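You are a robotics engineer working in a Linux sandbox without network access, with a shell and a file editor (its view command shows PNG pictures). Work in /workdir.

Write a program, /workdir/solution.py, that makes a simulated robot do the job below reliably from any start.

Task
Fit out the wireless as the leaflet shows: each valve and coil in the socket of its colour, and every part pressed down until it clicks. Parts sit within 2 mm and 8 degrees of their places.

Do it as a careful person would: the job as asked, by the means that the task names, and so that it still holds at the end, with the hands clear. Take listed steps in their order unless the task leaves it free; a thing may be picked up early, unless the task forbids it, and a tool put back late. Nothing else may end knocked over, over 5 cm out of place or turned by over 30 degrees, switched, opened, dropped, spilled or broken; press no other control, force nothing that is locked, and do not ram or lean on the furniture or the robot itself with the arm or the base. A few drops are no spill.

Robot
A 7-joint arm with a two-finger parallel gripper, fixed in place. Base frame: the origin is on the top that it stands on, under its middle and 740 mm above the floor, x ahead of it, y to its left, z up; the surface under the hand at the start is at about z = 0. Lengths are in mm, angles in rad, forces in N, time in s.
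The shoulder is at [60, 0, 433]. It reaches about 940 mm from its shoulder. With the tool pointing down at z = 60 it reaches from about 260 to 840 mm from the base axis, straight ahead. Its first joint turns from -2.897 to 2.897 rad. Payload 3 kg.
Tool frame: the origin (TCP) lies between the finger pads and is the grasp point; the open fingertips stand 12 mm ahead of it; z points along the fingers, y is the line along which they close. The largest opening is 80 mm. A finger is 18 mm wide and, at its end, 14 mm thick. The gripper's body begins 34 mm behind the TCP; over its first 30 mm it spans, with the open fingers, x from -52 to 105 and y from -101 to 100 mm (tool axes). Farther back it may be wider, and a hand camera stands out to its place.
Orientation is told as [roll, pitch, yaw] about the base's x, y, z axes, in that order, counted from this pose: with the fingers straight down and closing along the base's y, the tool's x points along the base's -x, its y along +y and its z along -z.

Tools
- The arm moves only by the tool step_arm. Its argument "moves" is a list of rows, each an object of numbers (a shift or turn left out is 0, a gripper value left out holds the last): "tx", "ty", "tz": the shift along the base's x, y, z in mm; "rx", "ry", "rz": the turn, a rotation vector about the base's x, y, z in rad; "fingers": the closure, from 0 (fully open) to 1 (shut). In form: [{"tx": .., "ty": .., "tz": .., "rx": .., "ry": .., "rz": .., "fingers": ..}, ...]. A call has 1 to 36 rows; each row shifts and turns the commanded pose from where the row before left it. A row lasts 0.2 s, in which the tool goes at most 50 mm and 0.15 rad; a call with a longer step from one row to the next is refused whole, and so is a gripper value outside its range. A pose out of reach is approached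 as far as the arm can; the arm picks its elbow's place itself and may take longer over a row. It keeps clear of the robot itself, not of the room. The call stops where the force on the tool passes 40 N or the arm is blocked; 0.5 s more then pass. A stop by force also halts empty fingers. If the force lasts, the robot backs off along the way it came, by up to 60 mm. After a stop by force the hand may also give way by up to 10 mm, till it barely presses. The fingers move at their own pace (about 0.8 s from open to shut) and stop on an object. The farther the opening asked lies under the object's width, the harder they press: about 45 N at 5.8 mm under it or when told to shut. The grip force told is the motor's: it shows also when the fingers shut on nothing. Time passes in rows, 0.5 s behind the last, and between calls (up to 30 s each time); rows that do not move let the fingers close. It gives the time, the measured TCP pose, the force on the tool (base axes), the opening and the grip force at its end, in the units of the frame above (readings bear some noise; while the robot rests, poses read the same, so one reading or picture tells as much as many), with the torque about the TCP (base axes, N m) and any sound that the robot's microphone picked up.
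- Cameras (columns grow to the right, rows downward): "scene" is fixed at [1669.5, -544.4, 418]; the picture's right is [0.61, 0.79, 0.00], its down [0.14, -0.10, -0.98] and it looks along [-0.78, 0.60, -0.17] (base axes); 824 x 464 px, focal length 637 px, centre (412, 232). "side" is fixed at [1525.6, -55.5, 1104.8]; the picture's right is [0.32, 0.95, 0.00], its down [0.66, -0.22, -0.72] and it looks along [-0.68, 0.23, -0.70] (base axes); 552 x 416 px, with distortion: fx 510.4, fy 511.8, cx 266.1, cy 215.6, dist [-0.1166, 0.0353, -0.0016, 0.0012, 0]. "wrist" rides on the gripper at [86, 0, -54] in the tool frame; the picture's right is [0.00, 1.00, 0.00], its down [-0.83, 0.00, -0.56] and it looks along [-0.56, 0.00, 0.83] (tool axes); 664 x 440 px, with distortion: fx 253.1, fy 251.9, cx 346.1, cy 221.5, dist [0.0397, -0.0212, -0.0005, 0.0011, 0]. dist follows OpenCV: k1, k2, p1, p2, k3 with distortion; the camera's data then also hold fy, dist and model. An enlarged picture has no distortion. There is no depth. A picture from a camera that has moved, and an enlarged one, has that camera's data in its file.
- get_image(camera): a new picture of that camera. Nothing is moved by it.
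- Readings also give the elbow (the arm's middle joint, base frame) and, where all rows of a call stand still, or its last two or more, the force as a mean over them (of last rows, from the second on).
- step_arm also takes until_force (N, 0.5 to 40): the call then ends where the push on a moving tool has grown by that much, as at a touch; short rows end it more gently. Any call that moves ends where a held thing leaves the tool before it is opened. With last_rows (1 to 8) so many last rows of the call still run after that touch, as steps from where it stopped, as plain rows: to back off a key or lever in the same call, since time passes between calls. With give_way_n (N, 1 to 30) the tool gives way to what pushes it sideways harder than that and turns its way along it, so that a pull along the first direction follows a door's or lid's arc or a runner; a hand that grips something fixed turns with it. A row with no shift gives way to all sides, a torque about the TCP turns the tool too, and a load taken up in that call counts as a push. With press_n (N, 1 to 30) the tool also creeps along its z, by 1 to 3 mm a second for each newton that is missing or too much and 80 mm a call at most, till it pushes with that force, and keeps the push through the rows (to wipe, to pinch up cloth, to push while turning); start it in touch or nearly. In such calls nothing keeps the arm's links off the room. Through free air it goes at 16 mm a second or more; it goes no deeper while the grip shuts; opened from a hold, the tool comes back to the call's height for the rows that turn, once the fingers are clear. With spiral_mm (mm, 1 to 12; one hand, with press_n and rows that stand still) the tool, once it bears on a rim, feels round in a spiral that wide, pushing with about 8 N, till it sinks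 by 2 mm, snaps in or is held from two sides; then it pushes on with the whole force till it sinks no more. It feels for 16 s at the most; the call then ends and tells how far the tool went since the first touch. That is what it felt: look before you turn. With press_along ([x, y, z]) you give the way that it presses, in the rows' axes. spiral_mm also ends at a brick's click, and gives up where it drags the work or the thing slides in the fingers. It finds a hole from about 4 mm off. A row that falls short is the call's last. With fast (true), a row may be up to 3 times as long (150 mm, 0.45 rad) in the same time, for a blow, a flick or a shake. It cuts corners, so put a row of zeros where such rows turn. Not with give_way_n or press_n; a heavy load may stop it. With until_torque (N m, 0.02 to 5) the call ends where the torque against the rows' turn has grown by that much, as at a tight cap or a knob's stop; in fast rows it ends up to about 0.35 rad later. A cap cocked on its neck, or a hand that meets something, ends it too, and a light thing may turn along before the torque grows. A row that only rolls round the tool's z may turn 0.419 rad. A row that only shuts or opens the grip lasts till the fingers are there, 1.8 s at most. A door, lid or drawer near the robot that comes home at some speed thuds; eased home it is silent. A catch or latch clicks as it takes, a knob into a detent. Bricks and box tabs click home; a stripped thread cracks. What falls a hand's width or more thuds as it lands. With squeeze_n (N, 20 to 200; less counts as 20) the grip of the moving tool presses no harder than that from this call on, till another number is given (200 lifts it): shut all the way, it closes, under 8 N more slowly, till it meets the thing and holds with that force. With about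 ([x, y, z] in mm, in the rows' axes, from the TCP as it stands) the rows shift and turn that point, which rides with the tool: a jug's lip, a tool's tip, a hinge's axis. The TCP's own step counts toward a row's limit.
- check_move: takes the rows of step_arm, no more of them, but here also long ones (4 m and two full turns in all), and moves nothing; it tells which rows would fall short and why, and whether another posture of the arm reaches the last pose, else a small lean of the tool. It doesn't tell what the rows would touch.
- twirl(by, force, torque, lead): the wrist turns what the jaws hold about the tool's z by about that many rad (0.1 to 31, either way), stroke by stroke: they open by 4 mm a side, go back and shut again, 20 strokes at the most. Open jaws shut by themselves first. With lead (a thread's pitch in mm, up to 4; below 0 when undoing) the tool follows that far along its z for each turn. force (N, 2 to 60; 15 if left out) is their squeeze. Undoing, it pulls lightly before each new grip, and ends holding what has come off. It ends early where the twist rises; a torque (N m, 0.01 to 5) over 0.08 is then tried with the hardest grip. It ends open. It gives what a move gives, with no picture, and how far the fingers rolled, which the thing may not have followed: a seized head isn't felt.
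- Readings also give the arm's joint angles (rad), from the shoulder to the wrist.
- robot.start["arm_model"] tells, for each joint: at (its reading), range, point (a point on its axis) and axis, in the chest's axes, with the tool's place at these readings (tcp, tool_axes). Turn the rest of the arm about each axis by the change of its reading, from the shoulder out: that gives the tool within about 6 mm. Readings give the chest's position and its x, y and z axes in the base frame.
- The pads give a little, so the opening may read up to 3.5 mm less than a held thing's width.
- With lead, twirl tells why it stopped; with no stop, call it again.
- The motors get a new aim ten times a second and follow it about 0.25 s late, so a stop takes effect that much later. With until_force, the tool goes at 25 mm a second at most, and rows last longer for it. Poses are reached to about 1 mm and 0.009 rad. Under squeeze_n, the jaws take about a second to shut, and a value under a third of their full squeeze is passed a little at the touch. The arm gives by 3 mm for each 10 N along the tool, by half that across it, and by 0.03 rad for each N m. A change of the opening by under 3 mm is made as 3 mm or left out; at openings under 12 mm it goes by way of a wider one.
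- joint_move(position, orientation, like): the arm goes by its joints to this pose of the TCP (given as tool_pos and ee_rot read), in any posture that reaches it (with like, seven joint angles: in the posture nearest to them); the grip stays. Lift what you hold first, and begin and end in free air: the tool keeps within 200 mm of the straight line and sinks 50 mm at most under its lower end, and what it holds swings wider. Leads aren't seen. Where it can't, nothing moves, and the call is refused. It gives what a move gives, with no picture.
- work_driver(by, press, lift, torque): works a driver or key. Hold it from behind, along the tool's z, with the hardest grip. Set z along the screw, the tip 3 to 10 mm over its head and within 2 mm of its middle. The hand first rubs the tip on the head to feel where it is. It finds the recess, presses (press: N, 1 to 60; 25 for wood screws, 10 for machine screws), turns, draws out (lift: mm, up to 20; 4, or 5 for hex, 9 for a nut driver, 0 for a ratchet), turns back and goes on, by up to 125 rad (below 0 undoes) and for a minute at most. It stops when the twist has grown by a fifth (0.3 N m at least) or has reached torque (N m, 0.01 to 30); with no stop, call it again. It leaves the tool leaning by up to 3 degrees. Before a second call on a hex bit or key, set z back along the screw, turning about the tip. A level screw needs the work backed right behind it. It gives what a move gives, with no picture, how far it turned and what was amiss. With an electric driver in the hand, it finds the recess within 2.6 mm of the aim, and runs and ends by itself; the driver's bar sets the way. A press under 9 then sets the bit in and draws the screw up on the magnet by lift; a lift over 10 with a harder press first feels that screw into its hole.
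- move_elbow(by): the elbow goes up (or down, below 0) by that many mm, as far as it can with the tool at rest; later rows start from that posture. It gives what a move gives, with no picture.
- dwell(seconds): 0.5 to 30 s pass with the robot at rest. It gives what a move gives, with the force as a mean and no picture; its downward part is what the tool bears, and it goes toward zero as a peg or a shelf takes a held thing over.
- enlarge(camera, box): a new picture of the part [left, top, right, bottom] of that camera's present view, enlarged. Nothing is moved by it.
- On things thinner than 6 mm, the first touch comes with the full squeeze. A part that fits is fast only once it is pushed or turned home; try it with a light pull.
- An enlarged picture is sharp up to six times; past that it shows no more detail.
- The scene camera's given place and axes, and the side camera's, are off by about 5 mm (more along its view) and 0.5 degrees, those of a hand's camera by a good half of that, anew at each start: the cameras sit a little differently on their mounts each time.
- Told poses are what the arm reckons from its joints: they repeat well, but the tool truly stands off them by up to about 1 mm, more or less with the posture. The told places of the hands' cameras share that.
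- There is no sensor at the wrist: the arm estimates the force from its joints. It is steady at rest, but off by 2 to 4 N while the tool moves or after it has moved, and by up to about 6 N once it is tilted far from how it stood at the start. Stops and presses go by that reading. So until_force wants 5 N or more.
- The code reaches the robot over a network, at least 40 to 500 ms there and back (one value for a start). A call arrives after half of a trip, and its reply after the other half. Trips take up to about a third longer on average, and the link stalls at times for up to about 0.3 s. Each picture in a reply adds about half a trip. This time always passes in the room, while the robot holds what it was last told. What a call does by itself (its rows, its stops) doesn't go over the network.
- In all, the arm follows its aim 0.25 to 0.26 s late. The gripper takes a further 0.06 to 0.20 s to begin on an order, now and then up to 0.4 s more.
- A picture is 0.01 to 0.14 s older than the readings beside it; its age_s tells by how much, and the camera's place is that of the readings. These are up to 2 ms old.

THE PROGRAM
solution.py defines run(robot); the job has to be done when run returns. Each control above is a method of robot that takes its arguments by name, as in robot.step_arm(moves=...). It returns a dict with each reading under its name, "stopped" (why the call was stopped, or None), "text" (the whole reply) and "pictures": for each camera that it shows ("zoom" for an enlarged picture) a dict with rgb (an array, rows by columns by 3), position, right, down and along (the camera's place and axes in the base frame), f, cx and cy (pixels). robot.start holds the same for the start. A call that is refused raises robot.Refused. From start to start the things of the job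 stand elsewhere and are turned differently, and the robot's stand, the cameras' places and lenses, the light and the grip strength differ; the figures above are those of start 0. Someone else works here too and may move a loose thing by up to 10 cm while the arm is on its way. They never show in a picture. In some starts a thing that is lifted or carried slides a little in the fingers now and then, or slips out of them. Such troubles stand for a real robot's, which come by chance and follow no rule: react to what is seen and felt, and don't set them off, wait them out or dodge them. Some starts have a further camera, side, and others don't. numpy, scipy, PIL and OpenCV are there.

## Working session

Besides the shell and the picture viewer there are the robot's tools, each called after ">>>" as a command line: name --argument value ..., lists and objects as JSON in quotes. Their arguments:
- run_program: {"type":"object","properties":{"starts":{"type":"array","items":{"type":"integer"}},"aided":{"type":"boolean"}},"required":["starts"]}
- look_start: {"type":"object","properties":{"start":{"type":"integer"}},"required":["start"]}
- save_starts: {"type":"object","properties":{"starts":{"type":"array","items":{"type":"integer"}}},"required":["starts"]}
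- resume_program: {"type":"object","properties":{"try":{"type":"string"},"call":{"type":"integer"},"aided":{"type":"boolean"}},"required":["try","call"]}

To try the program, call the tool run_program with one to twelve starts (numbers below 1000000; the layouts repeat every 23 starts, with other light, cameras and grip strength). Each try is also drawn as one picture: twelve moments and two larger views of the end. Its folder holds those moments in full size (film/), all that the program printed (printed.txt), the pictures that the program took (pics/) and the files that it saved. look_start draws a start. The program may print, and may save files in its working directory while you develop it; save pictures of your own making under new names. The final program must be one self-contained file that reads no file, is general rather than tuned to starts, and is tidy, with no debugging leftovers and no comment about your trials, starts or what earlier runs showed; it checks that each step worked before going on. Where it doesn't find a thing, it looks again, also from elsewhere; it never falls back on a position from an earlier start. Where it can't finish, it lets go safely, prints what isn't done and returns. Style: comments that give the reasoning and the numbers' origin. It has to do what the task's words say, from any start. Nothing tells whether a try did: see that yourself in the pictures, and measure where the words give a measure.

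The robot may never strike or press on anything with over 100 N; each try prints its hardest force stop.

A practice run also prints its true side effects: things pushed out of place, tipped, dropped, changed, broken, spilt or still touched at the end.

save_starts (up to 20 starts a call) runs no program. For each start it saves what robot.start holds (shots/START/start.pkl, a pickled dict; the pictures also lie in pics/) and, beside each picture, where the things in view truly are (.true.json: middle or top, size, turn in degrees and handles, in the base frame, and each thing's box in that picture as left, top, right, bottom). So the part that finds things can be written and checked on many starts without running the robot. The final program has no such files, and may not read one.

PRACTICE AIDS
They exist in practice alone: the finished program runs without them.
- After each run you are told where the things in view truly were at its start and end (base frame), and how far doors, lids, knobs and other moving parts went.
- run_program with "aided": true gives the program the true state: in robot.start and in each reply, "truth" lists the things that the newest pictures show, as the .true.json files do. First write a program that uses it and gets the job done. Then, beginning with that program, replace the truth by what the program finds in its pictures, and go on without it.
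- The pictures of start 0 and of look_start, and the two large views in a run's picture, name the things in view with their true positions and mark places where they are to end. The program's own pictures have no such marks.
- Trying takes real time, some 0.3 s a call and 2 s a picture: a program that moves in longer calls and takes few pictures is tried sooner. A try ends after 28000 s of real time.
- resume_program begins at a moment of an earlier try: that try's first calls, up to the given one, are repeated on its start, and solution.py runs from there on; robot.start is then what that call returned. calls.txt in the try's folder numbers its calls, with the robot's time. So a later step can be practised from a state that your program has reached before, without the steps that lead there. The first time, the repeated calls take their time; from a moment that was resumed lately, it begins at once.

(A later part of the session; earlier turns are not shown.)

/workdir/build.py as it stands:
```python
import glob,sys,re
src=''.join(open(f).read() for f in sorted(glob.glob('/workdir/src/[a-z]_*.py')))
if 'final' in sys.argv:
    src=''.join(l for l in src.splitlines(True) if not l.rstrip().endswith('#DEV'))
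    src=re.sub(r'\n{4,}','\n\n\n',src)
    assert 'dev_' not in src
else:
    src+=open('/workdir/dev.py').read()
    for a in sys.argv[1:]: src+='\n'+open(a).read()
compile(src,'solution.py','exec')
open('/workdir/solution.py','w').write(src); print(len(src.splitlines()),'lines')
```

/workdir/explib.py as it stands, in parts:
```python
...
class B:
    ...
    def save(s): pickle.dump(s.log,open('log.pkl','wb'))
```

>>> run_program --starts '[11500,11501,11502,11503,11504,11505,11506,11507,11508,11509,11510,11511]'

```text
start 11500: the program ran to its end; ended at 819 s after 453 calls; force stops 0; side effects: none; picture: runs/030_start11500/film.png
truly, at the start (base frame, mm): grey radio valve middle [391.0, 155.0, 26.0], turned 103.0 degrees; gold radio valve middle [776.0, 208.0, 29.0], turned 114.0 degrees; red radio valve middle [692.0, 210.0, 29.0], turned -178.0 degrees; green tuning coil middle [587.0, 58.0, 19.0], turned 79.0 degrees; blue tuning coil middle [313.0, 158.0, 29.0], turned 79.0 degrees; frame aerial middle [725.0, 290.0, 86.0], turned 0.0 degrees; screening can middle [263.0, 282.0, 36.0], turned 33.0 degrees; tuning knob middle [264.0, 362.0, 24.0], turned -116.0 degrees
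truly, at the end (base frame, mm): grey radio valve middle [382.0, 413.0, 109.0], turned -179.0 degrees; gold radio valve middle [452.0, 413.0, 116.0], turned 0.0 degrees; red radio valve middle [518.0, 413.0, 116.0], turned -90.0 degrees; green tuning coil middle [382.0, 335.0, 104.0], turned -180.0 degrees; blue tuning coil middle [452.0, 335.0, 110.0], turned 0.0 degrees; frame aerial middle [585.0, 413.0, 142.0], turned 0.0 degrees; screening can middle [382.0, 413.0, 115.0], turned 17.0 degrees; tuning knob middle [550.0, 335.0, 82.0], turned 19.0 degrees; wireless case middle [480.0, 375.0, 46.0], turned 0.0 degrees; beige work board middle [480.0, 310.0, 12.0], turned 0.0 degrees
All parts are seated and have clicked.

start 11501: the program ran to its end; ended at 1622 s after 638 calls; force stops 0; side effects: none; picture: runs/030_start11501/film.png
truly, at the start (base frame, mm): grey radio valve middle [388.0, -330.0, 16.0], turned -99.0 degrees; gold radio valve middle [421.0, -174.0, 29.0], turned 91.0 degrees; red radio valve middle [651.0, -227.0, 29.0], turned -36.0 degrees; green tuning coil middle [329.0, -187.0, 29.0], turned 74.0 degrees; blue tuning coil middle [549.0, -327.0, 23.0], turned -115.0 degrees; frame aerial middle [675.0, -160.0, 86.0], turned 0.0 degrees; screening can middle [260.0, -132.0, 36.0], turned 6.0 degrees; tuning knob middle [236.0, -57.0, 24.0], turned 149.0 degrees
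truly, at the end (base frame, mm): grey radio valve middle [332.0, -37.0, 109.0], turned 90.0 degrees; gold radio valve middle [402.0, -37.0, 116.0], turned -90.0 degrees; red radio valve middle [468.0, -37.0, 116.0], turned 1.0 degrees; green tuning coil middle [332.0, -115.0, 104.0], turned 1.0 degrees; blue tuning coil middle [402.0, -115.0, 110.0], turned -1.0 degrees; frame aerial middle [535.0, -37.0, 142.0], turned 0.0 degrees; screening can middle [332.0, -37.0, 115.0], turned 13.0 degrees; tuning knob middle [500.0, -115.0, 82.0], turned 19.0 degrees; wireless case middle [430.0, -75.0, 46.0], turned 0.0 degrees; beige work board middle [430.0, -140.0, 12.0], turned 0.0 degrees
Setback: the knob left the fingers
Setback: the gold valve left the fingers
All parts are seated and have clicked.

start 11502: the program ran to its end; ended at 920 s after 512 calls; force stops 0; side effects: none; picture: runs/030_start11502/film.png
truly, at the start (base frame, mm): grey radio valve middle [381.0, -383.0, 26.0], turned 90.0 degrees; gold radio valve middle [282.0, -440.0, 19.0], turned -157.0 degrees; red radio valve middle [640.0, -345.0, 60.0], turned 0.0 degrees; green tuning coil middle [628.0, -436.0, 19.0], turned -175.0 degrees; blue tuning coil middle [471.0, -393.0, 29.0], turned 79.0 degrees; frame aerial middle [786.0, -271.0, 20.0], turned -145.0 degrees; screening can middle [211.0, -228.0, 35.0], turned 116.0 degrees; tuning knob middle [245.0, -145.0, 24.0], turned 0.0 degrees; wireless case middle [480.0, -175.0, 46.0], turned 0.0 degrees; beige work board middle [480.0, -240.0, 12.0], turned 0.0 degrees
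truly, at the end (base frame, mm): grey radio valve middle [382.0, -137.0, 109.0], turned 90.0 degrees; gold radio valve middle [452.0, -137.0, 116.0], turned 0.0 degrees; red radio valve middle [519.0, -137.0, 116.0], turned 91.0 degrees; green tuning coil middle [382.0, -215.0, 104.0], turned -179.0 degrees; blue tuning coil middle [452.0, -215.0, 110.0], turned -1.0 degrees; frame aerial middle [585.0, -137.0, 142.0], turned 179.0 degrees; screening can middle [382.0, -137.0, 115.0], turned 39.0 degrees; tuning knob middle [550.0, -215.0, 82.0], turned 96.0 degrees; wireless case middle [480.0, -175.0, 46.0], turned 0.0 degrees; beige work board middle [480.0, -240.0, 12.0], turned 0.0 degrees
All parts are seated and have clicked.

start 11503: the program ran to its end; ended at 1231 s after 593 calls; force stops 0; side effects: none; picture: runs/030_start11503/film.png
truly, at the start (base frame, mm): grey radio valve middle [533.0, 112.0, 17.0], turned -39.0 degrees; gold radio valve middle [508.0, 258.0, 29.0], turned 79.0 degrees; red radio valve middle [696.0, 232.0, 29.0], turned 20.0 degrees; green tuning coil middle [259.0, 171.0, 29.0], turned 164.0 degrees; blue tuning coil middle [386.0, 119.0, 21.0], turned -90.0 degrees; frame aerial middle [790.0, 253.0, 18.0], turned 98.0 degrees; screening can middle [216.0, 271.0, 36.0], turned 102.0 degrees; tuning knob middle [310.0, 255.0, 24.0], turned 93.0 degrees; beige work board middle [480.0, 310.0, 12.0], turned 0.0 degrees
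truly, at the end (base frame, mm): grey radio valve middle [382.0, 413.0, 109.0], turned -1.0 degrees; gold radio valve middle [453.0, 413.0, 116.0], turned 0.0 degrees; red radio valve middle [518.0, 413.0, 116.0], turned -90.0 degrees; green tuning coil middle [382.0, 335.0, 104.0], turned -180.0 degrees; blue tuning coil middle [452.0, 335.0, 110.0], turned 0.0 degrees; frame aerial middle [585.0, 413.0, 142.0], turned -180.0 degrees; screening can middle [382.0, 413.0, 115.0], turned -30.0 degrees; tuning knob middle [550.0, 335.0, 82.0], turned 98.0 degrees; wireless case middle [480.0, 375.0, 46.0], turned 0.0 degrees; beige work board middle [480.0, 310.0, 12.0], turned 0.0 degrees
Setback: the grey valve left the fingers
Setback: the grey valve left the fingers
Setback: the blue coil left the fingers
All parts are seated and have clicked.

start 11504: the program ran to its end; ended at 956 s after 435 calls; force stops 0; side effects: none; picture: runs/030_start11504/film.png
truly, at the start (base frame, mm): grey radio valve middle [547.0, 100.0, 16.0], turned -137.0 degrees; gold radio valve middle [269.0, 184.0, 29.0], turned -3.0 degrees; red radio valve middle [728.0, 201.0, 29.0], turned -18.0 degrees; green tuning coil middle [490.0, 260.0, 29.0], turned 82.0 degrees; blue tuning coil middle [498.0, 126.0, 24.0], turned -155.0 degrees; frame aerial middle [725.0, 290.0, 86.0], turned 0.0 degrees; screening can middle [251.0, 257.0, 36.0], turned 111.0 degrees; tuning knob middle [245.0, 405.0, 24.0], turned 0.0 degrees; beige work board middle [480.0, 310.0, 12.0], turned 0.0 degrees
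truly, at the end (base frame, mm): grey radio valve middle [382.0, 414.0, 109.0], turned -90.0 degrees; gold radio valve middle [452.0, 414.0, 116.0], turned 0.0 degrees; red radio valve middle [518.0, 414.0, 116.0], turned -180.0 degrees; green tuning coil middle [382.0, 336.0, 104.0], turned 0.0 degrees; blue tuning coil middle [452.0, 336.0, 110.0], turned 180.0 degrees; frame aerial middle [585.0, 414.0, 142.0], turned -1.0 degrees; screening can middle [382.0, 414.0, 115.0], turned -166.0 degrees; tuning knob middle [550.0, 336.0, 82.0], turned 121.0 degrees; wireless case middle [480.0, 376.0, 46.0], turned 0.0 degrees; beige work board middle [480.0, 310.0, 12.0], turned 0.0 degrees
All parts are seated and have clicked.

start 11505: the program ran to its end; ended at 1118 s after 642 calls; force stops 0; side effects: none; picture: runs/030_start11505/film.png
truly, at the start (base frame, mm): grey radio valve middle [284.0, 261.0, 26.0], turned 91.0 degrees; gold radio valve middle [637.0, 106.0, 19.0], turned -174.0 degrees; red radio valve middle [640.0, 205.0, 60.0], turned 0.0 degrees; green tuning coil middle [569.0, 117.0, 21.0], turned -64.0 degrees; blue tuning coil middle [347.0, 78.0, 19.0], turned -100.0 degrees; frame aerial middle [755.0, 290.0, 27.0], turned 160.0 degrees; screening can middle [263.0, 395.0, 36.0], turned 152.0 degrees; tuning knob middle [173.0, 269.0, 24.0], turned -107.0 degrees; wireless case middle [480.0, 375.0, 46.0], turned 0.0 degrees
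truly, at the end (base frame, mm): grey radio valve middle [382.0, 414.0, 109.0], turned 179.0 degrees; gold radio valve middle [452.0, 413.0, 116.0], turned 0.0 degrees; red radio valve middle [519.0, 413.0, 116.0], turned 90.0 degrees; green tuning coil middle [382.0, 335.0, 104.0], turned -180.0 degrees; blue tuning coil middle [452.0, 335.0, 110.0], turned 180.0 degrees; frame aerial middle [585.0, 413.0, 142.0], turned -180.0 degrees; screening can middle [382.0, 413.0, 115.0], turned -146.0 degrees; tuning knob middle [550.0, 335.0, 82.0], turned 107.0 degrees; wireless case middle [480.0, 375.0, 46.0], turned 0.0 degrees; beige work board middle [480.0, 310.0, 12.0], turned 0.0 degrees
Setback: the aerial does not go in
All parts are seated and have clicked.

start 11506: the program ran to its end; ended at 1022 s after 582 calls; force stops 1, the hardest at 40 N; side effects: none; picture: runs/030_start11506/film.png
truly, at the start (base frame, mm): grey radio valve middle [346.0, 265.0, 26.0], turned -84.0 degrees; gold radio valve middle [455.0, 437.0, 19.0], turned 58.0 degrees; red radio valve middle [326.0, 711.0, 29.0], turned 155.0 degrees; green tuning coil middle [432.0, 560.0, 20.0], turned -56.0 degrees; blue tuning coil middle [437.0, 487.0, 19.0], turned -83.0 degrees; frame aerial middle [260.0, 725.0, 86.0], turned 90.0 degrees; screening can middle [265.0, 293.0, 36.0], turned 127.0 degrees; tuning knob middle [145.0, 281.0, 24.0], turned 112.0 degrees; wireless case middle [175.0, 480.0, 46.0], turned 90.0 degrees; beige work board middle [240.0, 480.0, 12.0], turned 90.0 degrees
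truly, at the end (base frame, mm): grey radio valve middle [137.0, 382.0, 109.0], turned 91.0 degrees; gold radio valve middle [138.0, 453.0, 116.0], turned -180.0 degrees; red radio valve middle [137.0, 518.0, 116.0], turned 90.0 degrees; green tuning coil middle [215.0, 382.0, 104.0], turned 90.0 degrees; blue tuning coil middle [215.0, 452.0, 110.0], turned 90.0 degrees; frame aerial middle [137.0, 585.0, 142.0], turned 90.0 degrees; screening can middle [137.0, 382.0, 115.0], turned -24.0 degrees; tuning knob middle [215.0, 550.0, 82.0], turned 66.0 degrees; wireless case middle [175.0, 480.0, 46.0], turned 90.0 degrees; beige work board middle [240.0, 480.0, 12.0], turned 90.0 degrees
All parts are seated and have clicked.

start 11507: the program ran to its end; ended at 1431 s after 721 calls; force stops 0; side effects: none; picture: runs/030_start11507/film.png
truly, at the start (base frame, mm): grey radio valve middle [548.0, -65.0, 16.0], turned 105.0 degrees; gold radio valve middle [421.0, -60.0, 29.0], turned -153.0 degrees; red radio valve middle [601.0, 280.0, 29.0], turned 127.0 degrees; green tuning coil middle [587.0, 107.0, 29.0], turned 137.0 degrees; blue tuning coil middle [695.0, 87.0, 19.0], turned 115.0 degrees; frame aerial middle [709.0, 392.0, 18.0], turned 175.0 degrees; screening can middle [338.0, 54.0, 36.0], turned 111.0 degrees; tuning knob middle [269.0, 122.0, 24.0], turned 171.0 degrees; wireless case middle [428.0, 251.0, 46.0], turned 45.0 degrees; beige work board middle [474.0, 205.0, 12.0], turned 45.0 degrees
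truly, at the end (base frame, mm): grey radio valve middle [332.0, 209.0, 109.0], turned -136.0 degrees; gold radio valve middle [382.0, 258.0, 116.0], turned -45.0 degrees; red radio valve middle [428.0, 305.0, 116.0], turned 134.0 degrees; green tuning coil middle [387.0, 154.0, 104.0], turned -135.0 degrees; blue tuning coil middle [437.0, 203.0, 110.0], turned -135.0 degrees; frame aerial middle [475.0, 352.0, 142.0], turned -135.0 degrees; screening can middle [332.0, 209.0, 115.0], turned 151.0 degrees; tuning knob middle [506.0, 272.0, 82.0], turned -86.0 degrees; wireless case middle [428.0, 251.0, 46.0], turned 45.0 degrees; beige work board middle [474.0, 205.0, 12.0], turned 45.0 degrees
Setback: the can is not where it was
Setback: the blue coil left the fingers
Setback: the blue coil left the fingers
Setback: the blue coil does not go in
Setback: the blue coil left the fingers
All parts are seated and have clicked.

start 11508: the program ran to its end; ended at 1102 s after 529 calls; force stops 0; side effects: none; picture: runs/030_start11508/film.png
truly, at the start (base frame, mm): grey radio valve middle [341.0, -70.0, 26.0], turned 129.0 degrees; gold radio valve middle [402.0, 53.0, 29.0], turned 138.0 degrees; red radio valve middle [603.0, 273.0, 52.0], turned -34.0 degrees; green tuning coil middle [574.0, 33.0, 21.0], turned -100.0 degrees; blue tuning coil middle [568.0, 225.0, 29.0], turned 127.0 degrees; frame aerial middle [640.0, 347.0, 28.0], turned -177.0 degrees; screening can middle [276.0, -25.0, 36.0], turned 46.0 degrees; tuning knob middle [260.0, 139.0, 24.0], turned -101.0 degrees; wireless case middle [428.0, 251.0, 46.0], turned 45.0 degrees; beige work board middle [474.0, 205.0, 12.0], turned 45.0 degrees; wireless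 leaflet middle [548.0, 654.0, 133.0], turned 45.0 degrees
truly, at the end (base frame, mm): grey radio valve middle [331.0, 209.0, 109.0], turned 135.0 degrees; gold radio valve middle [381.0, 259.0, 116.0], turned 45.0 degrees; red radio valve middle [428.0, 305.0, 116.0], turned 136.0 degrees; green tuning coil middle [387.0, 154.0, 104.0], turned -135.0 degrees; blue tuning coil middle [436.0, 203.0, 110.0], turned 44.0 degrees; frame aerial middle [475.0, 352.0, 142.0], turned -135.0 degrees; screening can middle [332.0, 209.0, 115.0], turned 32.0 degrees; tuning knob middle [506.0, 272.0, 82.0], turned 24.0 degrees; wireless case middle [428.0, 251.0, 46.0], turned 45.0 degrees; beige work board middle [474.0, 205.0, 12.0], turned 45.0 degrees
All parts are seated and have clicked.

start 11509: the program ran to its end; ended at 871 s after 425 calls; force stops 0; side effects: none; picture: runs/030_start11509/film.png
truly, at the start (base frame, mm): grey radio valve middle [655.0, -123.0, 16.0], turned -44.0 degrees; gold radio valve middle [640.0, 91.0, 29.0], turned 126.0 degrees; red radio valve middle [731.0, 294.0, 29.0], turned 109.0 degrees; green tuning coil middle [793.0, 186.0, 19.0], turned 148.0 degrees; blue tuning coil middle [766.0, 138.0, 19.0], turned 17.0 degrees; frame aerial middle [727.0, 381.0, 19.0], turned -107.0 degrees; screening can middle [370.0, 0.0, 36.0], turned 133.0 degrees; tuning knob middle [276.0, 71.0, 24.0], turned 45.0 degrees; wireless case middle [463.0, 216.0, 46.0], turned 45.0 degrees; beige work board middle [509.0, 170.0, 12.0], turned 45.0 degrees; wireless leaflet middle [584.0, 619.0, 133.0], turned 45.0 degrees
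truly, at the end (base frame, mm): grey radio valve middle [367.0, 173.0, 109.0], turned -45.0 degrees; gold radio valve middle [417.0, 223.0, 116.0], turned -45.0 degrees; red radio valve middle [463.0, 269.0, 116.0], turned 136.0 degrees; green tuning coil middle [422.0, 118.0, 104.0], turned -135.0 degrees; blue tuning coil middle [472.0, 167.0, 110.0], turned -136.0 degrees; frame aerial middle [511.0, 316.0, 142.0], turned -136.0 degrees; screening can middle [367.0, 173.0, 115.0], turned 119.0 degrees; tuning knob middle [541.0, 236.0, 82.0], turned 99.0 degrees; wireless case middle [463.0, 215.0, 46.0], turned 45.0 degrees; beige work board middle [509.0, 170.0, 12.0], turned 45.0 degrees
All parts are seated and have clicked.

start 11510: the program ran to its end; ended at 1065 s after 475 calls; force stops 2, the hardest at 78 N; side effects: none; picture: runs/030_start11510/film.png
truly, at the start (base frame, mm): grey radio valve middle [226.0, -392.0, 26.0], turned -179.0 degrees; gold radio valve middle [202.0, -310.0, 29.0], turned 67.0 degrees; red radio valve middle [715.0, -358.0, 29.0], turned -42.0 degrees; green tuning coil middle [346.0, -423.0, 19.0], turned 0.0 degrees; blue tuning coil middle [537.0, -445.0, 19.0], turned -45.0 degrees; frame aerial middle [437.0, -266.0, 63.0], turned -2.0 degrees; screening can middle [194.0, -238.0, 35.0], turned 80.0 degrees; tuning knob middle [280.0, -236.0, 24.0], turned 126.0 degrees; beige work board middle [480.0, -240.0, 12.0], turned 0.0 degrees
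truly, at the end (base frame, mm): grey radio valve middle [383.0, -136.0, 109.0], turned 0.0 degrees; gold radio valve middle [453.0, -137.0, 116.0], turned 0.0 degrees; red radio valve middle [519.0, -137.0, 116.0], turned -90.0 degrees; green tuning coil middle [383.0, -215.0, 104.0], turned 0.0 degrees; blue tuning coil middle [453.0, -215.0, 110.0], turned 0.0 degrees; frame aerial middle [585.0, -137.0, 142.0], turned 0.0 degrees; screening can middle [382.0, -137.0, 115.0], turned -138.0 degrees; tuning knob middle [551.0, -215.0, 82.0], turned -125.0 degrees; wireless case middle [481.0, -175.0, 46.0], turned 0.0 degrees; beige work board middle [480.0, -240.0, 12.0], turned 0.0 degrees
Setback: the aerial left the fingers
All parts are seated and have clicked.

start 11511: the program ran to its end; ended at 1256 s after 663 calls; force stops 0; side effects: none; picture: runs/030_start11511/film.png
truly, at the start (base frame, mm): grey radio valve middle [386.0, 435.0, 17.0], turned -56.0 degrees; gold radio valve middle [383.0, 568.0, 22.0], turned 30.0 degrees; red radio valve middle [295.0, 640.0, 60.0], turned 90.0 degrees; green tuning coil middle [247.0, 478.0, 29.0], turned -146.0 degrees; blue tuning coil middle [274.0, 744.0, 29.0], turned 163.0 degrees; frame aerial middle [210.0, 725.0, 86.0], turned 90.0 degrees; screening can middle [211.0, 271.0, 36.0], turned -139.0 degrees; tuning knob middle [111.0, 278.0, 24.0], turned 23.0 degrees; wireless case middle [125.0, 480.0, 46.0], turned 90.0 degrees; beige work board middle [190.0, 480.0, 12.0], turned 90.0 degrees
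truly, at the end (base frame, mm): grey radio valve middle [87.0, 382.0, 109.0], turned -180.0 degrees; gold radio valve middle [87.0, 453.0, 116.0], turned 90.0 degrees; red radio valve middle [87.0, 518.0, 116.0], turned 179.0 degrees; green tuning coil middle [165.0, 382.0, 104.0], turned 90.0 degrees; blue tuning coil middle [165.0, 452.0, 110.0], turned 90.0 degrees; frame aerial middle [87.0, 585.0, 142.0], turned 91.0 degrees; screening can middle [87.0, 382.0, 115.0], turned 15.0 degrees; tuning knob middle [165.0, 550.0, 82.0], turned -120.0 degrees; wireless case middle [125.0, 480.0, 46.0], turned 90.0 degrees; beige work board middle [190.0, 480.0, 12.0], turned 90.0 degrees
Setback: the green coil left the fingers
Setback: the green coil is not where it was
Setback: the fingers missed the green coil
Setback: the green coil left the fingers
All parts are seated and have clicked.
```

```bash
cd /workdir; ls runs/030_start11510 runs/030_start11510/film; cat runs/030_start11510/printed.txt; grep -n -i -E "force|stop" runs/030_start11510/calls.txt | grep -v until_force | head -20; sed -n 1,12p runs/030_start11510/calls.txt | cut -c1-300
```

```text
runs/030_start11510:
calls.txt
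film
film.png
pics
printed.txt
solution.py

runs/030_start11510/film:
00_0s.png
01_31s.png
02_102s.png
03_136s.png
04_187s.png
05_272s.png
06_335s.png
07_475s.png
08_589s.png
09_734s.png
10_1006s.png
11_1065s.png
Setback: the aerial left the fingers
All parts are seated and have clicked.
1 2.6 s step_arm
2 3.2 s enlarge
3 7.2 s step_arm
4 7.8 s enlarge
5 10.4 s step_arm
6 10.9 s enlarge
7 14.1 s step_arm
8 14.6 s enlarge
9 19.8 s step_arm
10 20.4 s enlarge
11 30.9 s step_arm
12 31.4 s enlarge
```

View /workdir/runs/030_start11510/film.png

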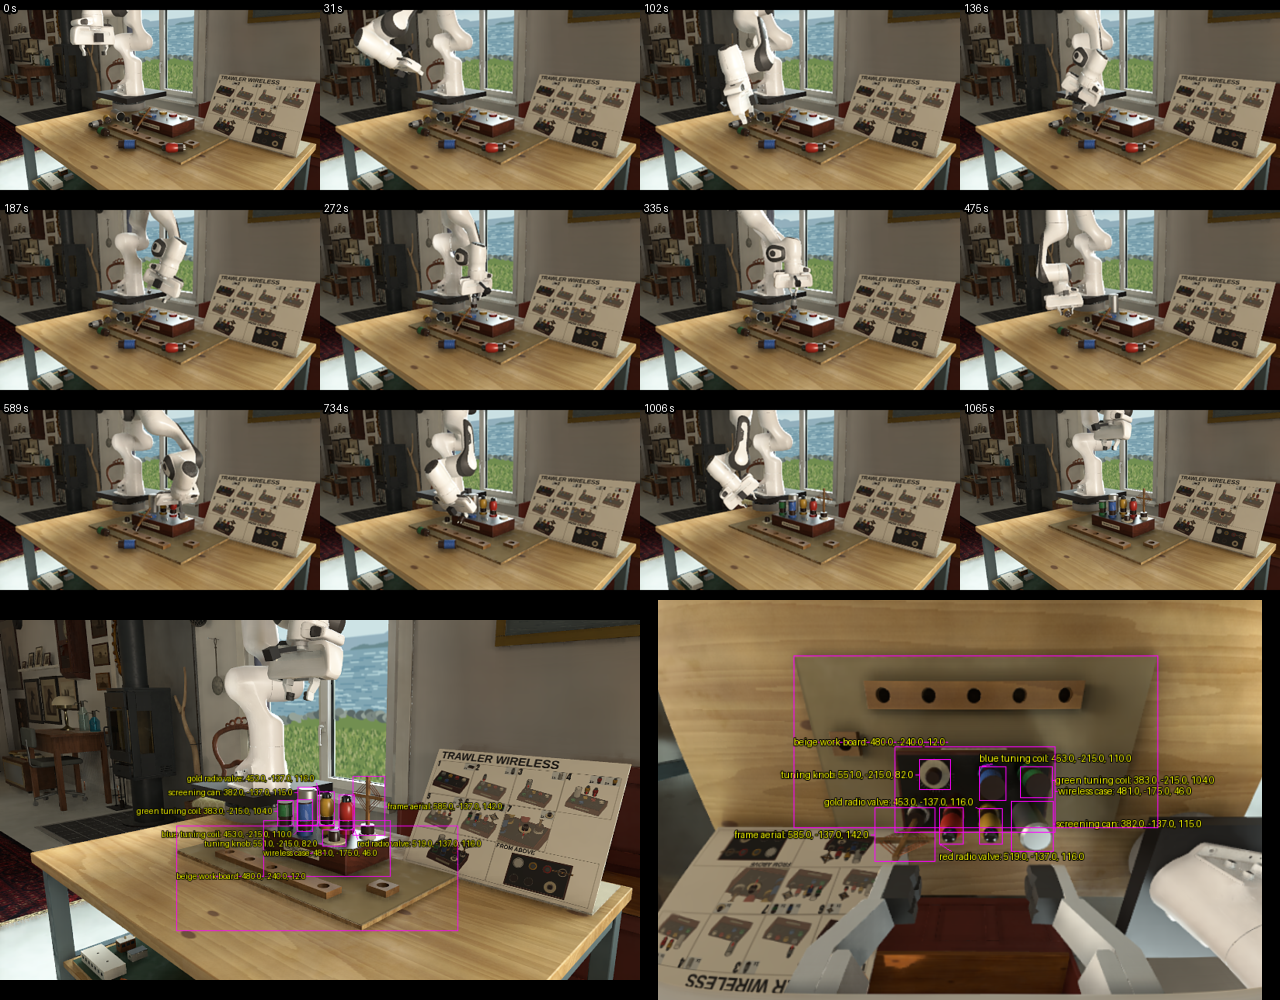

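```bash
cd /workdir; cat dev.py; cat nt.sh; python build.py
```

```text
import pickle, time, traceback
DEV = {'views': [], 'notes': [], 'arm': None, 'setbacks': 0}
np.set_printoptions(suppress=True, precision=2, linewidth=200)


def dev_view(view, arm, reply):
    view.index = len(DEV['views'])
    d = dict(view.__dict__); d['rgb'] = cv2.imencode('.png', view.rgb.astype(np.uint8))[1]
    d['truth'] = reply.get('truth'); d['q'] = arm.q
    DEV['views'].append(d); DEV['arm'] = arm


def dev_grip(in_hand):
    G = inv(in_hand); z = G[:3, 2]
    return 'h%.0f a%.0f t%.0f' % (G[2, 3], np.arctan2(-G[2, 0], -z[2]) / DEG, np.arctan2(G[1, 1], G[0, 1]) / DEG)


def dev_note(*what, views=(), **more):
    if what[0] == '  arrive' and what[1] < 1.5 and what[2] < 1.2:
        DEV['arrivals'] = DEV.get('arrivals', 0) + 1
        return
    def f(x):
        return '%.2f' % x if isinstance(x, (float, np.floating)) else str(x)
    text = ' '.join(map(f, what))
    t = DEV['arm'].reply['time_s'] if DEV['arm'] else 0
    line = '%d t%.0f %s %s' % (len(DEV['notes']), t, text, ['v%d' % v.index for v in views][-2:] if views else '')
    job = DEV.get('job')
    DEV['notes'].append(dict(more, line=line, views=[v.index for v in views], parts=dict(job.world.parts) if job and job.world else {},
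                             seated=set(job.seated) if job else set(), q=job.arm.q if job else None, in_hand=job.arm.in_hand if job else None))


def dev_setback():
    DEV['setbacks'] += 1
    dev_note('!! SETBACK', traceback.format_exc().strip().splitlines()[-1])
    if DEV['setbacks'] > DEV_MAX_SETBACKS:
        raise RuntimeError('too many setbacks')


DEV_MAX_SETBACKS = 8
_run = run
_init = Job.__init__


def _dev_init(self, robot):
    _init(self, robot); DEV['job'] = self


Job.__init__ = _dev_init


def run(robot):
    t0 = time.time()
    try:
        _run(robot)
    except Exception:
        dev_note('!! CRASH', traceback.format_exc()[-900:])
        print(traceback.format_exc()[-200:])
    job = DEV['job']
    print('seated', len(job.seated), 'setbacks', DEV['setbacks'], 'sim %.0f real %.0f cpu %.0f' % (job.arm.reply['time_s'], time.time() - t0, time.process_time()), 'views', len(DEV['views']))
    open('notes.txt', 'w').write('\n'.join(n['line'] for n in DEV['notes']) + '\n')
    pickle.dump({'views': DEV['views'], 'notes': DEV['notes']}, open('log.pkl', 'wb'))


_note = Arm.note


def _dev_reply(self, reply):
    _note(self, reply)
    if reply.get('stopped') and 'as much as was asked' not in str(reply['stopped']) and DEV['arm']:
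        import re
        kind = re.sub(r'[-0-9.]+', '', str(reply['stopped']))
        DEV.setdefault('stops', []).append(kind)
        if DEV['stops'].count(kind) < 3 or '40' in str(reply['stopped']):
            dev_note('  stopped', str(reply['stopped'])[:150], traceback.extract_stack()[-3].name, traceback.extract_stack()[-4].name)


Arm.note = _dev_reply
#!/bin/bash
# nt.sh RUN FROM TO : notes without the chatter
f=$(ls -d /workdir/runs/*$1 | tail -1)/notes.txt
awk -v a=${2:-0} -v b=${3:-100000} '$1+0>=a && $1+0<=b && $1 ~ /^[0-9]+$/' $f | grep -v -E "${4:-beside|  press |entering|search }" | sed "s/\['v/v/; s/', 'v/,/; s/'\]$//; s/  */ /g; s/<run_path>.Setback://" | cut -c1-130
2759 lines
```

>>> run_program --starts '[11510,11506]'

```text
start 11510: the program ran to its end; ended at 1123 s after 459 calls; force stops 0; side effects: none; picture: runs/031_start11510/film.png
truly, at the start (base frame, mm): grey radio valve middle [226.0, -392.0, 26.0], turned -179.0 degrees; gold radio valve middle [202.0, -310.0, 29.0], turned 67.0 degrees; red radio valve middle [715.0, -358.0, 29.0], turned -42.0 degrees; green tuning coil middle [346.0, -423.0, 19.0], turned 0.0 degrees; blue tuning coil middle [537.0, -445.0, 19.0], turned -45.0 degrees; frame aerial middle [437.0, -266.0, 63.0], turned -2.0 degrees; screening can middle [194.0, -238.0, 35.0], turned 80.0 degrees; tuning knob middle [280.0, -236.0, 24.0], turned 126.0 degrees; beige work board middle [480.0, -240.0, 12.0], turned 0.0 degrees
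truly, at the end (base frame, mm): grey radio valve middle [383.0, -137.0, 109.0], turned -90.0 degrees; gold radio valve middle [453.0, -137.0, 116.0], turned 0.0 degrees; red radio valve middle [519.0, -137.0, 116.0], turned -90.0 degrees; green tuning coil middle [383.0, -215.0, 104.0], turned -180.0 degrees; blue tuning coil middle [453.0, -215.0, 110.0], turned 0.0 degrees; frame aerial middle [586.0, -137.0, 142.0], turned -1.0 degrees; screening can middle [383.0, -137.0, 115.0], turned 91.0 degrees; tuning knob middle [551.0, -215.0, 82.0], turned -124.0 degrees; wireless case middle [481.0, -175.0, 46.0], turned 0.0 degrees; beige work board middle [480.0, -240.0, 12.0], turned 0.0 degrees
Setback: the aerial left the fingers
Setback: the blue coil left the fingers
All parts are seated and have clicked.
seated 8 setbacks 2 sim 1122 real 1443 cpu 202 views 129

start 11506: the program ran to its end; ended at 977 s after 538 calls; force stops 0; side effects: none; picture: runs/031_start11506/film.png
truly, at the start (base frame, mm): grey radio valve middle [346.0, 265.0, 26.0], turned -84.0 degrees; gold radio valve middle [455.0, 437.0, 19.0], turned 58.0 degrees; red radio valve middle [326.0, 711.0, 29.0], turned 155.0 degrees; green tuning coil middle [432.0, 560.0, 20.0], turned -56.0 degrees; blue tuning coil middle [437.0, 487.0, 19.0], turned -83.0 degrees; frame aerial middle [260.0, 725.0, 86.0], turned 90.0 degrees; screening can middle [265.0, 293.0, 36.0], turned 127.0 degrees; tuning knob middle [145.0, 281.0, 24.0], turned 112.0 degrees; wireless case middle [175.0, 480.0, 46.0], turned 90.0 degrees; beige work board middle [240.0, 480.0, 12.0], turned 90.0 degrees
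truly, at the end (base frame, mm): grey radio valve middle [137.0, 382.0, 109.0], turned 90.0 degrees; gold radio valve middle [137.0, 452.0, 116.0], turned -180.0 degrees; red radio valve middle [137.0, 519.0, 116.0], turned 91.0 degrees; green tuning coil middle [215.0, 382.0, 104.0], turned 90.0 degrees; blue tuning coil middle [215.0, 452.0, 110.0], turned 90.0 degrees; frame aerial middle [137.0, 585.0, 142.0], turned 90.0 degrees; screening can middle [137.0, 382.0, 115.0], turned -125.0 degrees; tuning knob middle [215.0, 550.0, 82.0], turned -116.0 degrees; wireless case middle [175.0, 480.0, 46.0], turned 90.0 degrees; beige work board middle [240.0, 480.0, 12.0], turned 90.0 degrees
All parts are seated and have clicked.
seated 8 setbacks 0 sim 976 real 1337 cpu 228 views 153
```

```bash
cd /workdir; python - <<'EOF'
L=[l.split() for l in open('runs/030_start11510/calls.txt')]
prev=0; out=[]
for l in L:
    t=float(l[1]); out.append('%s:%s%.1f'%(l[0],{'step_arm':'s','enlarge':'E','joint_move':'J'}.get(l[3],l[3]),t-prev)+('(@%d)'%t if int(l[0])%20==0 else '')); prev=t
print(' '.join(out))
EOF
ls runs/030_start11510/pics | head -8; ls runs/030_start11510/pics | wc -l; cat runs/030_start11510/pics/$(ls runs/030_start11510/pics | grep json | sed -n 5p)
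```

```text
1:s2.6 2:E0.6 3:s4.0 4:E0.6 5:s2.6 6:E0.5 7:s3.2 8:E0.5 9:s5.2 10:E0.6 11:s10.5 12:E0.5 13:s7.4 14:E0.5 15:s4.0 16:E0.6 17:s3.5 18:E0.5 19:s33.6 20:E0.5(@82) 21:s6.6 22:E0.6 23:s5.3 24:E0.6 25:s6.5 26:E0.6 27:s6.0 28:E0.6 29:s7.1 30:E0.5 31:s10.9 32:E0.5 33:s8.3 34:E0.5 35:s9.2 36:E0.5 37:s5.4 38:E0.6 39:s6.7 40:E0.6(@159) 41:s6.7 42:E0.5 43:s6.4 44:E0.6 45:s4.8 46:E0.5 47:s8.3 48:E0.5 49:s6.1 50:E0.5 51:s9.5 52:s4.4 53:E0.5 54:s7.2 55:E0.5 56:s6.8 57:s3.7 58:s1.3 59:E0.6 60:s2.9(@231) 61:s2.1 62:s1.5 63:s2.1 64:s1.5 65:E0.7 66:E0.9 67:s7.2 68:s1.4 69:E0.6 70:E1.5 71:s1.7 72:s4.1 73:s1.4 74:E0.6 75:E0.8 76:E1.0 77:s1.8 78:s1.3 79:s1.2 80:s1.3(@266) 81:s1.2 82:s1.4 83:s1.2 84:s1.5 85:s1.2 86:E0.5 87:E0.8 88:s1.7 89:s1.3 90:s1.2 91:s1.2 92:s1.2 93:s1.3 94:s1.3 95:s1.4 96:s1.3 97:E0.5 98:E0.9 99:s1.7 100:s1.2(@290) 101:s1.3 102:s1.5 103:s1.2 104:E0.5 105:E1.0 106:s1.7 107:s1.3 108:s1.2 109:s1.9 110:s1.4 111:s1.2 112:s1.3 113:s1.4 114:s1.2 115:s1.2 116:s1.2 117:s1.3 118:s1.2 119:s1.5 120:s1.9(@317) 121:s1.3 122:s2.1 123:s1.7 124:J2.6 125:J2.9 126:s1.5 127:s1.7 128:s1.8 129:s1.3 130:s1.3 131:s1.2 132:s1.5 133:s1.3 134:s1.3 135:s1.3 136:s1.2 137:s1.2 138:s1.3 139:s2.1 140:E0.5(@348) 141:s2.3 142:s8.2 143:E0.5 144:s5.6 145:E0.5 146:s8.4 147:s4.8 148:s1.3 149:E0.6 150:s2.9 151:s2.1 152:s1.9 153:s2.1 154:s1.5 155:E0.5 156:E1.0 157:s8.2 158:s1.4 159:E0.6 160:E0.8(@403) 161:s4.1 162:E0.5 163:s1.9 164:s1.3 165:s1.5 166:s2.0 167:s1.2 168:s1.3 169:s1.4 170:s1.3 171:s1.2 172:s2.1 173:s1.8 174:E0.6 175:s2.1 176:s1.9 177:s5.3 178:E0.5 179:s8.5 180:E0.5(@444) 181:s7.3 182:s8.4 183:s3.1 184:s1.3 185:E0.6 186:s3.0 187:s1.9 188:s2.2 189:s2.0 190:s1.3 191:E0.5 192:E0.9 193:s9.3 194:s4.9 195:s1.3 196:E0.6 197:E0.8 198:E1.0 199:s1.8 200:s1.4(@497) 201:s1.2 202:s1.3 203:s1.3 204:s1.3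 205:s1.2 206:s1.7 207:s1.3 208:s1.2 209:s1.3 210:s1.3 211:s1.3 212:s1.3 213:s1.3 214:s1.7 215:s1.8 216:E0.5 217:s2.0 218:s1.8 219:s5.3 220:E0.6(@528) 221:s5.5 222:E0.5 223:s7.4 224:s8.5 225:s3.2 226:s1.7 227:E0.6 228:s2.8 229:s1.9 230:s1.9 231:s2.1 232:E0.6 233:E0.9 234:s9.2 235:s2.3 236:s1.3 237:E0.6 238:E0.9 239:E1.0 240:s1.9(@583) 241:s1.2 242:s1.2 243:s1.8 244:s1.2 245:s1.2 246:s1.3 247:s1.3 248:s1.6 249:s1.3 250:s1.3 251:s1.2 252:s1.5 253:s1.9 254:E0.5 255:s1.9 256:s1.8 257:s8.6 258:E0.5 259:s6.4 260:E0.5(@621) 261:s4.8 262:s3.9 263:E0.6 264:s2.9 265:s2.0 266:s1.6 267:s2.1 268:s1.5 269:E0.5 270:E0.9 271:s2.5 272:s1.2 273:s1.7 274:s1.9 275:s3.4 276:E0.6 277:s4.3 278:E0.5 279:s3.0 280:E0.5(@662) 281:s3.1 282:E0.6 283:s7.2 284:E0.5 285:s3.2 286:E0.5 287:s12.7 288:E0.5 289:s6.1 290:E0.5 291:s3.2 292:s5.7 293:E0.6 294:s5.8 295:E0.6 296:s4.7 297:s3.8 298:E0.6 299:s3.0 300:s1.9(@726) 301:s1.6 302:s2.0 303:s1.7 304:E0.6 305:E0.8 306:s4.8 307:s1.7 308:E0.6 309:E1.5 310:E0.8 311:s1.9 312:s1.3 313:s1.2 314:s1.3 315:s1.5 316:s1.2 317:E0.5 318:E1.6 319:s1.6 320:s1.2(@756) 321:s1.3 322:s2.1 323:s1.2 324:s1.2 325:s1.3 326:s1.4 327:s1.2 328:s1.3 329:s1.3 330:s1.3 331:s2.3 332:s1.9 333:E0.5 334:s2.0 335:s1.7 336:s5.5 337:E0.7 338:s7.8 339:E0.5 340:s6.4(@799) 341:s8.7 342:s2.6 343:s1.6 344:E0.6 345:s3.0 346:s1.9 347:s2.2 348:s2.0 349:s1.3 350:E0.6 351:E0.8 352:s12.0 353:s1.8 354:s1.8 355:E0.5 356:E0.9 357:E1.1 358:s1.6 359:s1.3 360:s1.5(@846) 361:s1.2 362:s1.7 363:s1.3 364:s1.6 365:s1.8 366:s1.4 367:s1.7 368:s3.5 369:E0.5 370:s4.1 371:E0.6 372:s6.2 373:s2.2 374:s1.7 375:E0.5 376:s2.9 377:s1.9 378:s1.5 379:s2.0 380:s1.6(@886) 381:E0.5 382:E0.9 383:s4.2 384:s1.4 385:E0.5 386:E0.9 387:E1.0 388:s2.0 389:s1.3 390:s1.2 391:s1.2 392:s1.2 393:s1.9 394:s1.5 395:s1.2 396:s1.3 397:s1.3 398:s1.2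 399:s1.9 400:s1.9(@915) 401:E0.5 402:s2.0 403:s1.8 404:s4.8 405:E0.5 406:s6.5 407:E0.6 408:s7.3 409:s2.8 410:s1.4 411:E0.5 412:s3.0 413:s2.0 414:s1.4 415:s2.2 416:s1.6 417:E0.5 418:E0.9 419:s6.4 420:s2.6(@964) 421:E0.6 422:E0.9 423:E1.0 424:s1.8 425:s1.2 426:s1.2 427:s1.3 428:s1.9 429:s1.3 430:s1.3 431:s1.2 432:s1.3 433:s1.2 434:s2.3 435:s1.8 436:E0.6 437:s2.2 438:s1.5 439:s5.0 440:E0.5(@994) 441:s4.7 442:E0.6 443:s6.3 444:s2.9 445:E0.6 446:s2.9 447:s2.0 448:s1.7 449:s2.0 450:E0.6 451:E0.8 452:s8.2 453:s1.7 454:E0.5 455:E0.9 456:E0.9 457:s1.8 458:s1.3 459:s1.2 460:s1.2(@1037) 461:s1.3 462:s2.1 463:s1.2 464:s1.2 465:s1.3 466:s1.2 467:s1.3 468:s1.2 469:s1.8 470:s1.9 471:E0.6 472:s6.2 473:E0.5 474:s4.5 475:E0.6
000_scene.json
000_scene.png
000_side.json
000_side.png
000_wrist.json
000_wrist.png
002_zoom.json
002_zoom.png
266
{"position": [454.0, -160.5, 349.6], "right": [0.5663, 0.824, 0.0195], "down": [0.8205, -0.5658, 0.0816], "along": [0.0782, -0.0303, -0.9964], "f": 393.9, "cx": 335.2, "cy": 226.9, "age_s": 0.017}
```

```bash
cd /workdir; ./nt.sh 031_start11510 0 10000 'beside|  press |entering|search |spin|sight|outside|inspect|check|touched|at grip|seat costs|before' | head -120
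```

```text
0 t20 case [ 479.42 -174.4 -0.21] 23 
1 t39 arrive 2.06 0.25 
10 t88 arrive 1.86 1.06 
13 t101 arrive 1.65 0.59 
16 t115 arrive 2.15 0.33 
24 t172 arrive 1.60 0.92 
27 t193 == next grey valve [] 
28 t214 arrive 1.57 0.89 
35 t214 grip grey valve 2.10 h40 a40 t80 32.00 
39 t233 gripped 30.60 32.00 [ 1.1 -5.4 3. ] 40.30 
41 t236 held grey valve 0.45 True 1.03 h41 a40 t80 v28,29
45 t246 held grey valve 0.65 True 0.75 h41 a40 t79 v30,31
49 t259 in grey valve [0, 0] 0 [0. 0.] [-0.84 0.49] False 
56 t268 pressed grey valve True [-0.29 -0.92 -0.21] [ 0.1 -3.8 -1. ] 
58 t273 == next can [] 
59 t282 arrive 2.06 0.69 
64 t288 grip can 4.68 h56 a80 t80 51.00 
68 t311 gripped 49.60 51.00 [-2.2 -2.8 1.6] 39.60 
69 t315 held can 0.58 False 0.71 h57 a79 t80 v37,38
72 t333 held can 0.56 False 0.96 h57 a79 t80 v39,40
76 t346 in can [0, 0] 0 [-0.42 0.25] [0.37 0.07] False 
81 t352 pressed can True [ 0.25 -0.7 -0.45] [-2.9 -1.3 5.7] 
83 t359 == next gold valve [] 
84 t375 arrive 1.50 0.49 
89 t383 grip gold valve 1.23 h49 a45 t50 38.00 
90 t398 arrive 2.07 0.41 
91 t402 arrive 1.85 0.45 
95 t410 gripped 37.20 38.00 [-0.6 -3. 2.8] 39.90 
97 t412 held gold valve 0.57 True 1.19 h49 a46 t71 v46,47
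101 t429 held gold valve 0.58 True 1.24 h49 a46 t72 v48,49
105 t439 in gold valve [0, 0] 0 [-0.16 0.19] [0.28 1.09] False 
113 t449 pressed gold valve True [-0.43 -0.77 -0.49] [-2.7 -0.8 -1.6] 
115 t453 == next red valve [] 
116 t461 arrive 1.53 0.39 
117 t467 arrive 1.50 0.54 
121 t467 grip red valve 1.66 h40 a45 t150 38.00 
122 t483 arrive 1.72 0.70 
123 t486 arrive 2.30 0.48 
127 t495 gripped 37.00 38.00 [-1.4 -4.5 1.4] 40.50 
129 t497 held red valve 0.58 True 1.36 h40 a46 t146 v55,56
133 t511 held red valve 0.61 True 1.12 h40 a46 t149 v57,58
137 t521 in red valve [0, 0] 0 [-0.05 0.41] [-0.16 1.09] False 
145 t532 pressed red valve True [ 0.05 -0.46 -0.24] [-5.4 -0.1 -2. ] 
147 t537 == next aerial [] 
148 t547 arrive 3.02 0.90 
152 t554 grip aerial 7.15 h38 a55 t-0 7.60 
156 t578 gripped 8.00 7.60 [-2.3 -4.1 1.6] 39.40 
157 t582 stopped stopped in row 2: the held thing left the tool; the commanded pose is now the measured one rise take 
158 t584 !! SETBACK <run_path>.Dropped: the aerial left the fingers 
161 t635 == next aerial [] 
162 t651 arrive 1.74 0.56 
167 t651 grip aerial 7.17 h38 a55 t-0 7.60 
171 t675 gripped 8.00 7.60 [-2.3 -4.6 2.2] 39.80 
172 t679 held aerial 0.50 True 1.86 h37 a55 t-1 v75,76
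174 t679 park aerial [ -80. -105. 24.] [0. 0. 1.] 
176 t693 held aerial 0.43 True 1.81 h38 a54 t-0 v77,78
180 t702 in aerial [0, 0] 0 [-0.07 0.55] [0.29 0.37] True 
181 t707 == next aerial [] 
186 t718 grip aerial 1.34 h114 a-0 t-90 7.60 
190 t734 gripped 8.00 7.60 [-0.4 -0.9 2.3] 40.50 
191 t738 held aerial 0.47 False 1.49 h112 a-0 t-90 v83,84
194 t746 held aerial 0.47 False 0.62 h113 a-0 t-90 v85,86
198 t755 in aerial [0, 0] 0 [-0.01 0.52] [0.56 0.16] False 
204 t763 pressed aerial True [ 1.14 -0.46 -0.5 ] [-0.2 -2.6 3.7] 
206 t768 == next green coil [] 
210 t784 grip green coil 8.34 h57 a70 t90 38.00 
211 t800 arrive 1.63 0.78 
212 t802 arrive 1.84 0.41 
216 t810 gripped 36.60 38.00 [ 1. -3.3 2.4] 39.60 
218 t814 held green coil 0.52 True 1.17 h58 a69 t89 v92,93
222 t825 held green coil 0.72 True 0.57 h57 a70 t86 v94,95
226 t839 in green coil [0, 0] 0 [0.07 0.47] [0.21 0.49] False 
231 t845 pressed green coil True [ 0.19 -0.25 -0.16] [-0.8 -3.7 5. ] 
233 t852 == next blue coil [] 
234 t863 arrive 1.53 0.85 
235 t870 arrive 1.68 0.83 
238 t870 grip blue coil 2.88 h36 a60 t50 36.00 
242 t889 gripped 36.20 36.00 [-2.5 -0.3 0.2] 39.90 
243 t892 !! SETBACK <run_path>.Dropped: the blue coil left the fingers 
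245 t942 arrive 0.59 1.22 
248 t950 == next blue coil [] 
249 t967 arrive 1.59 0.50 
252 t967 grip blue coil 8.13 h70 a55 t60 38.00 
253 t976 escape None [ 1.53 -1. -2.36 1.75 -0.64 0.72 -1.28] [-0.44 1.09 -0.11 1.37 -0.55 1.02 -0.91] 
254 t977 swing None [ 1.53 -1. -2.36 1.75 -0.64 0.72 -1.28] [-0.44 1.09 -0.11 1.37 -0.55 1.02 -0.91] 
255 t985 arrive 1.51 0.35 
256 t987 arrive 1.73 0.39 
260 t1004 gripped 36.40 38.00 [-4. 1.7 4.8] 39.80 
262 t1008 held blue coil 0.63 True 3.85 h71 a55 t60 v112,113
266 t1018 held blue coil 0.65 True 1.10 h72 a55 t60 v114,115
270 t1029 in blue coil [0, 0] 0 [0.09 0.47] [0.1 0.83] False 
275 t1036 pressed blue coil True [-0.03 -0.88 -0.18] [-4.6 -1. 4.9] 
277 t1042 == next knob [] 
279 t1054 grip knob 0.80 h22 a25 t90 27.26 
283 t1071 gripped 26.00 27.26 [ 1.4 -2.9 1.1] 39.70 
284 t1073 held knob 0.76 False 0.78 h22 a25 t90 v121,122
287 t1084 held knob 0.81 False 1.32 h22 a25 t90 v123,124
291 t1098 in knob [0, 0] 0 [0.09 0.51] [-0.64 0.76] False 
298 t1107 pressed knob True [ 0.16 -0.96 -0.37] [ 0. -0.4 3.9] 
```

```bash
cd /workdir; cat > probe.py <<'EOF'
def run(robot):
    print(robot.start['text'][:700])
EOF
cp probe.py solution.py; python - <<'EOF'
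from PIL import Image
import glob
fs=[f'runs/030_start11510/pics/{k:03d}_zoom.png' for k in (69,70,74,75,76,86,87,97,98,104,105,140)]
ims=[Image.open(f).resize((440,292)) for f in fs]
M=Image.new('RGB',(440*4,292*3))
for i,m in enumerate(ims): M.paste(m,(440*(i%4),292*(i//4)))
M.save('pics/a.png')
EOF
```

```text
Traceback (most recent call last):
  File "<stdin>", line 4, in <module>
FileNotFoundError: [Errno 2] No such file or directory: 'runs/030_start11510/pics/069_zoom.png'
```

>>> resume_program --try "runs/030_start11510" --call 127

```text
start 11510: the program ran to its end; ended at 331 s after 0 calls; force stops 0; side effects: none; picture: runs/032_start11510/film.png
truly, at the start (base frame, mm): grey radio valve middle [226.0, -392.0, 26.0], turned -179.0 degrees; gold radio valve middle [202.0, -310.0, 29.0], turned 67.0 degrees; red radio valve middle [715.0, -358.0, 29.0], turned -42.0 degrees; green tuning coil middle [346.0, -423.0, 19.0], turned 0.0 degrees; blue tuning coil middle [537.0, -445.0, 19.0], turned -45.0 degrees; frame aerial middle [437.0, -266.0, 63.0], turned -2.0 degrees; screening can middle [194.0, -238.0, 35.0], turned 80.0 degrees; tuning knob middle [280.0, -236.0, 24.0], turned 126.0 degrees; beige work board middle [480.0, -240.0, 12.0], turned 0.0 degrees
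truly, at the end (base frame, mm): grey radio valve middle [383.0, -136.0, 112.0], turned 1.0 degrees; gold radio valve middle [203.0, -310.0, 29.0], turned 67.0 degrees; red radio valve middle [715.0, -358.0, 29.0], turned -42.0 degrees; green tuning coil middle [346.0, -423.0, 19.0], turned 0.0 degrees; blue tuning coil middle [537.0, -445.0, 19.0], turned -46.0 degrees; frame aerial middle [437.0, -267.0, 63.0], turned 0.0 degrees; screening can middle [195.0, -238.0, 35.0], turned 80.0 degrees; tuning knob middle [280.0, -236.0, 24.0], turned 126.0 degrees; wireless case middle [480.0, -175.0, 46.0], turned 0.0 degrees; beige work board middle [480.0, -240.0, 12.0], turned 0.0 degrees
time_s: 330.8
tool_pos: [381.1, -136.4, 172.5]
ee_rot: [0.0, 0.002, 2.618]
wrist_force: [-0.6, -1.5, -0.5]
torque: [0.39, -0.06, -0.1]
gripper_width: 0.0
grip_force: 31.1
joint angles: [-1.981, 0.59, 1.292, 2.756, -1.264, 0.595, -2.155]
elbow: [55.0, -209.8, 683.0]
joints allow a turn about the tool's z of: [4.887, -1.571]
chest position: [-0.0, 0.1, 433.0]
chest axes: [[1.0, 0.0, 0.0], [0.0, 1.0, 0.0], [0.0, 0.0, 1.0]]
```

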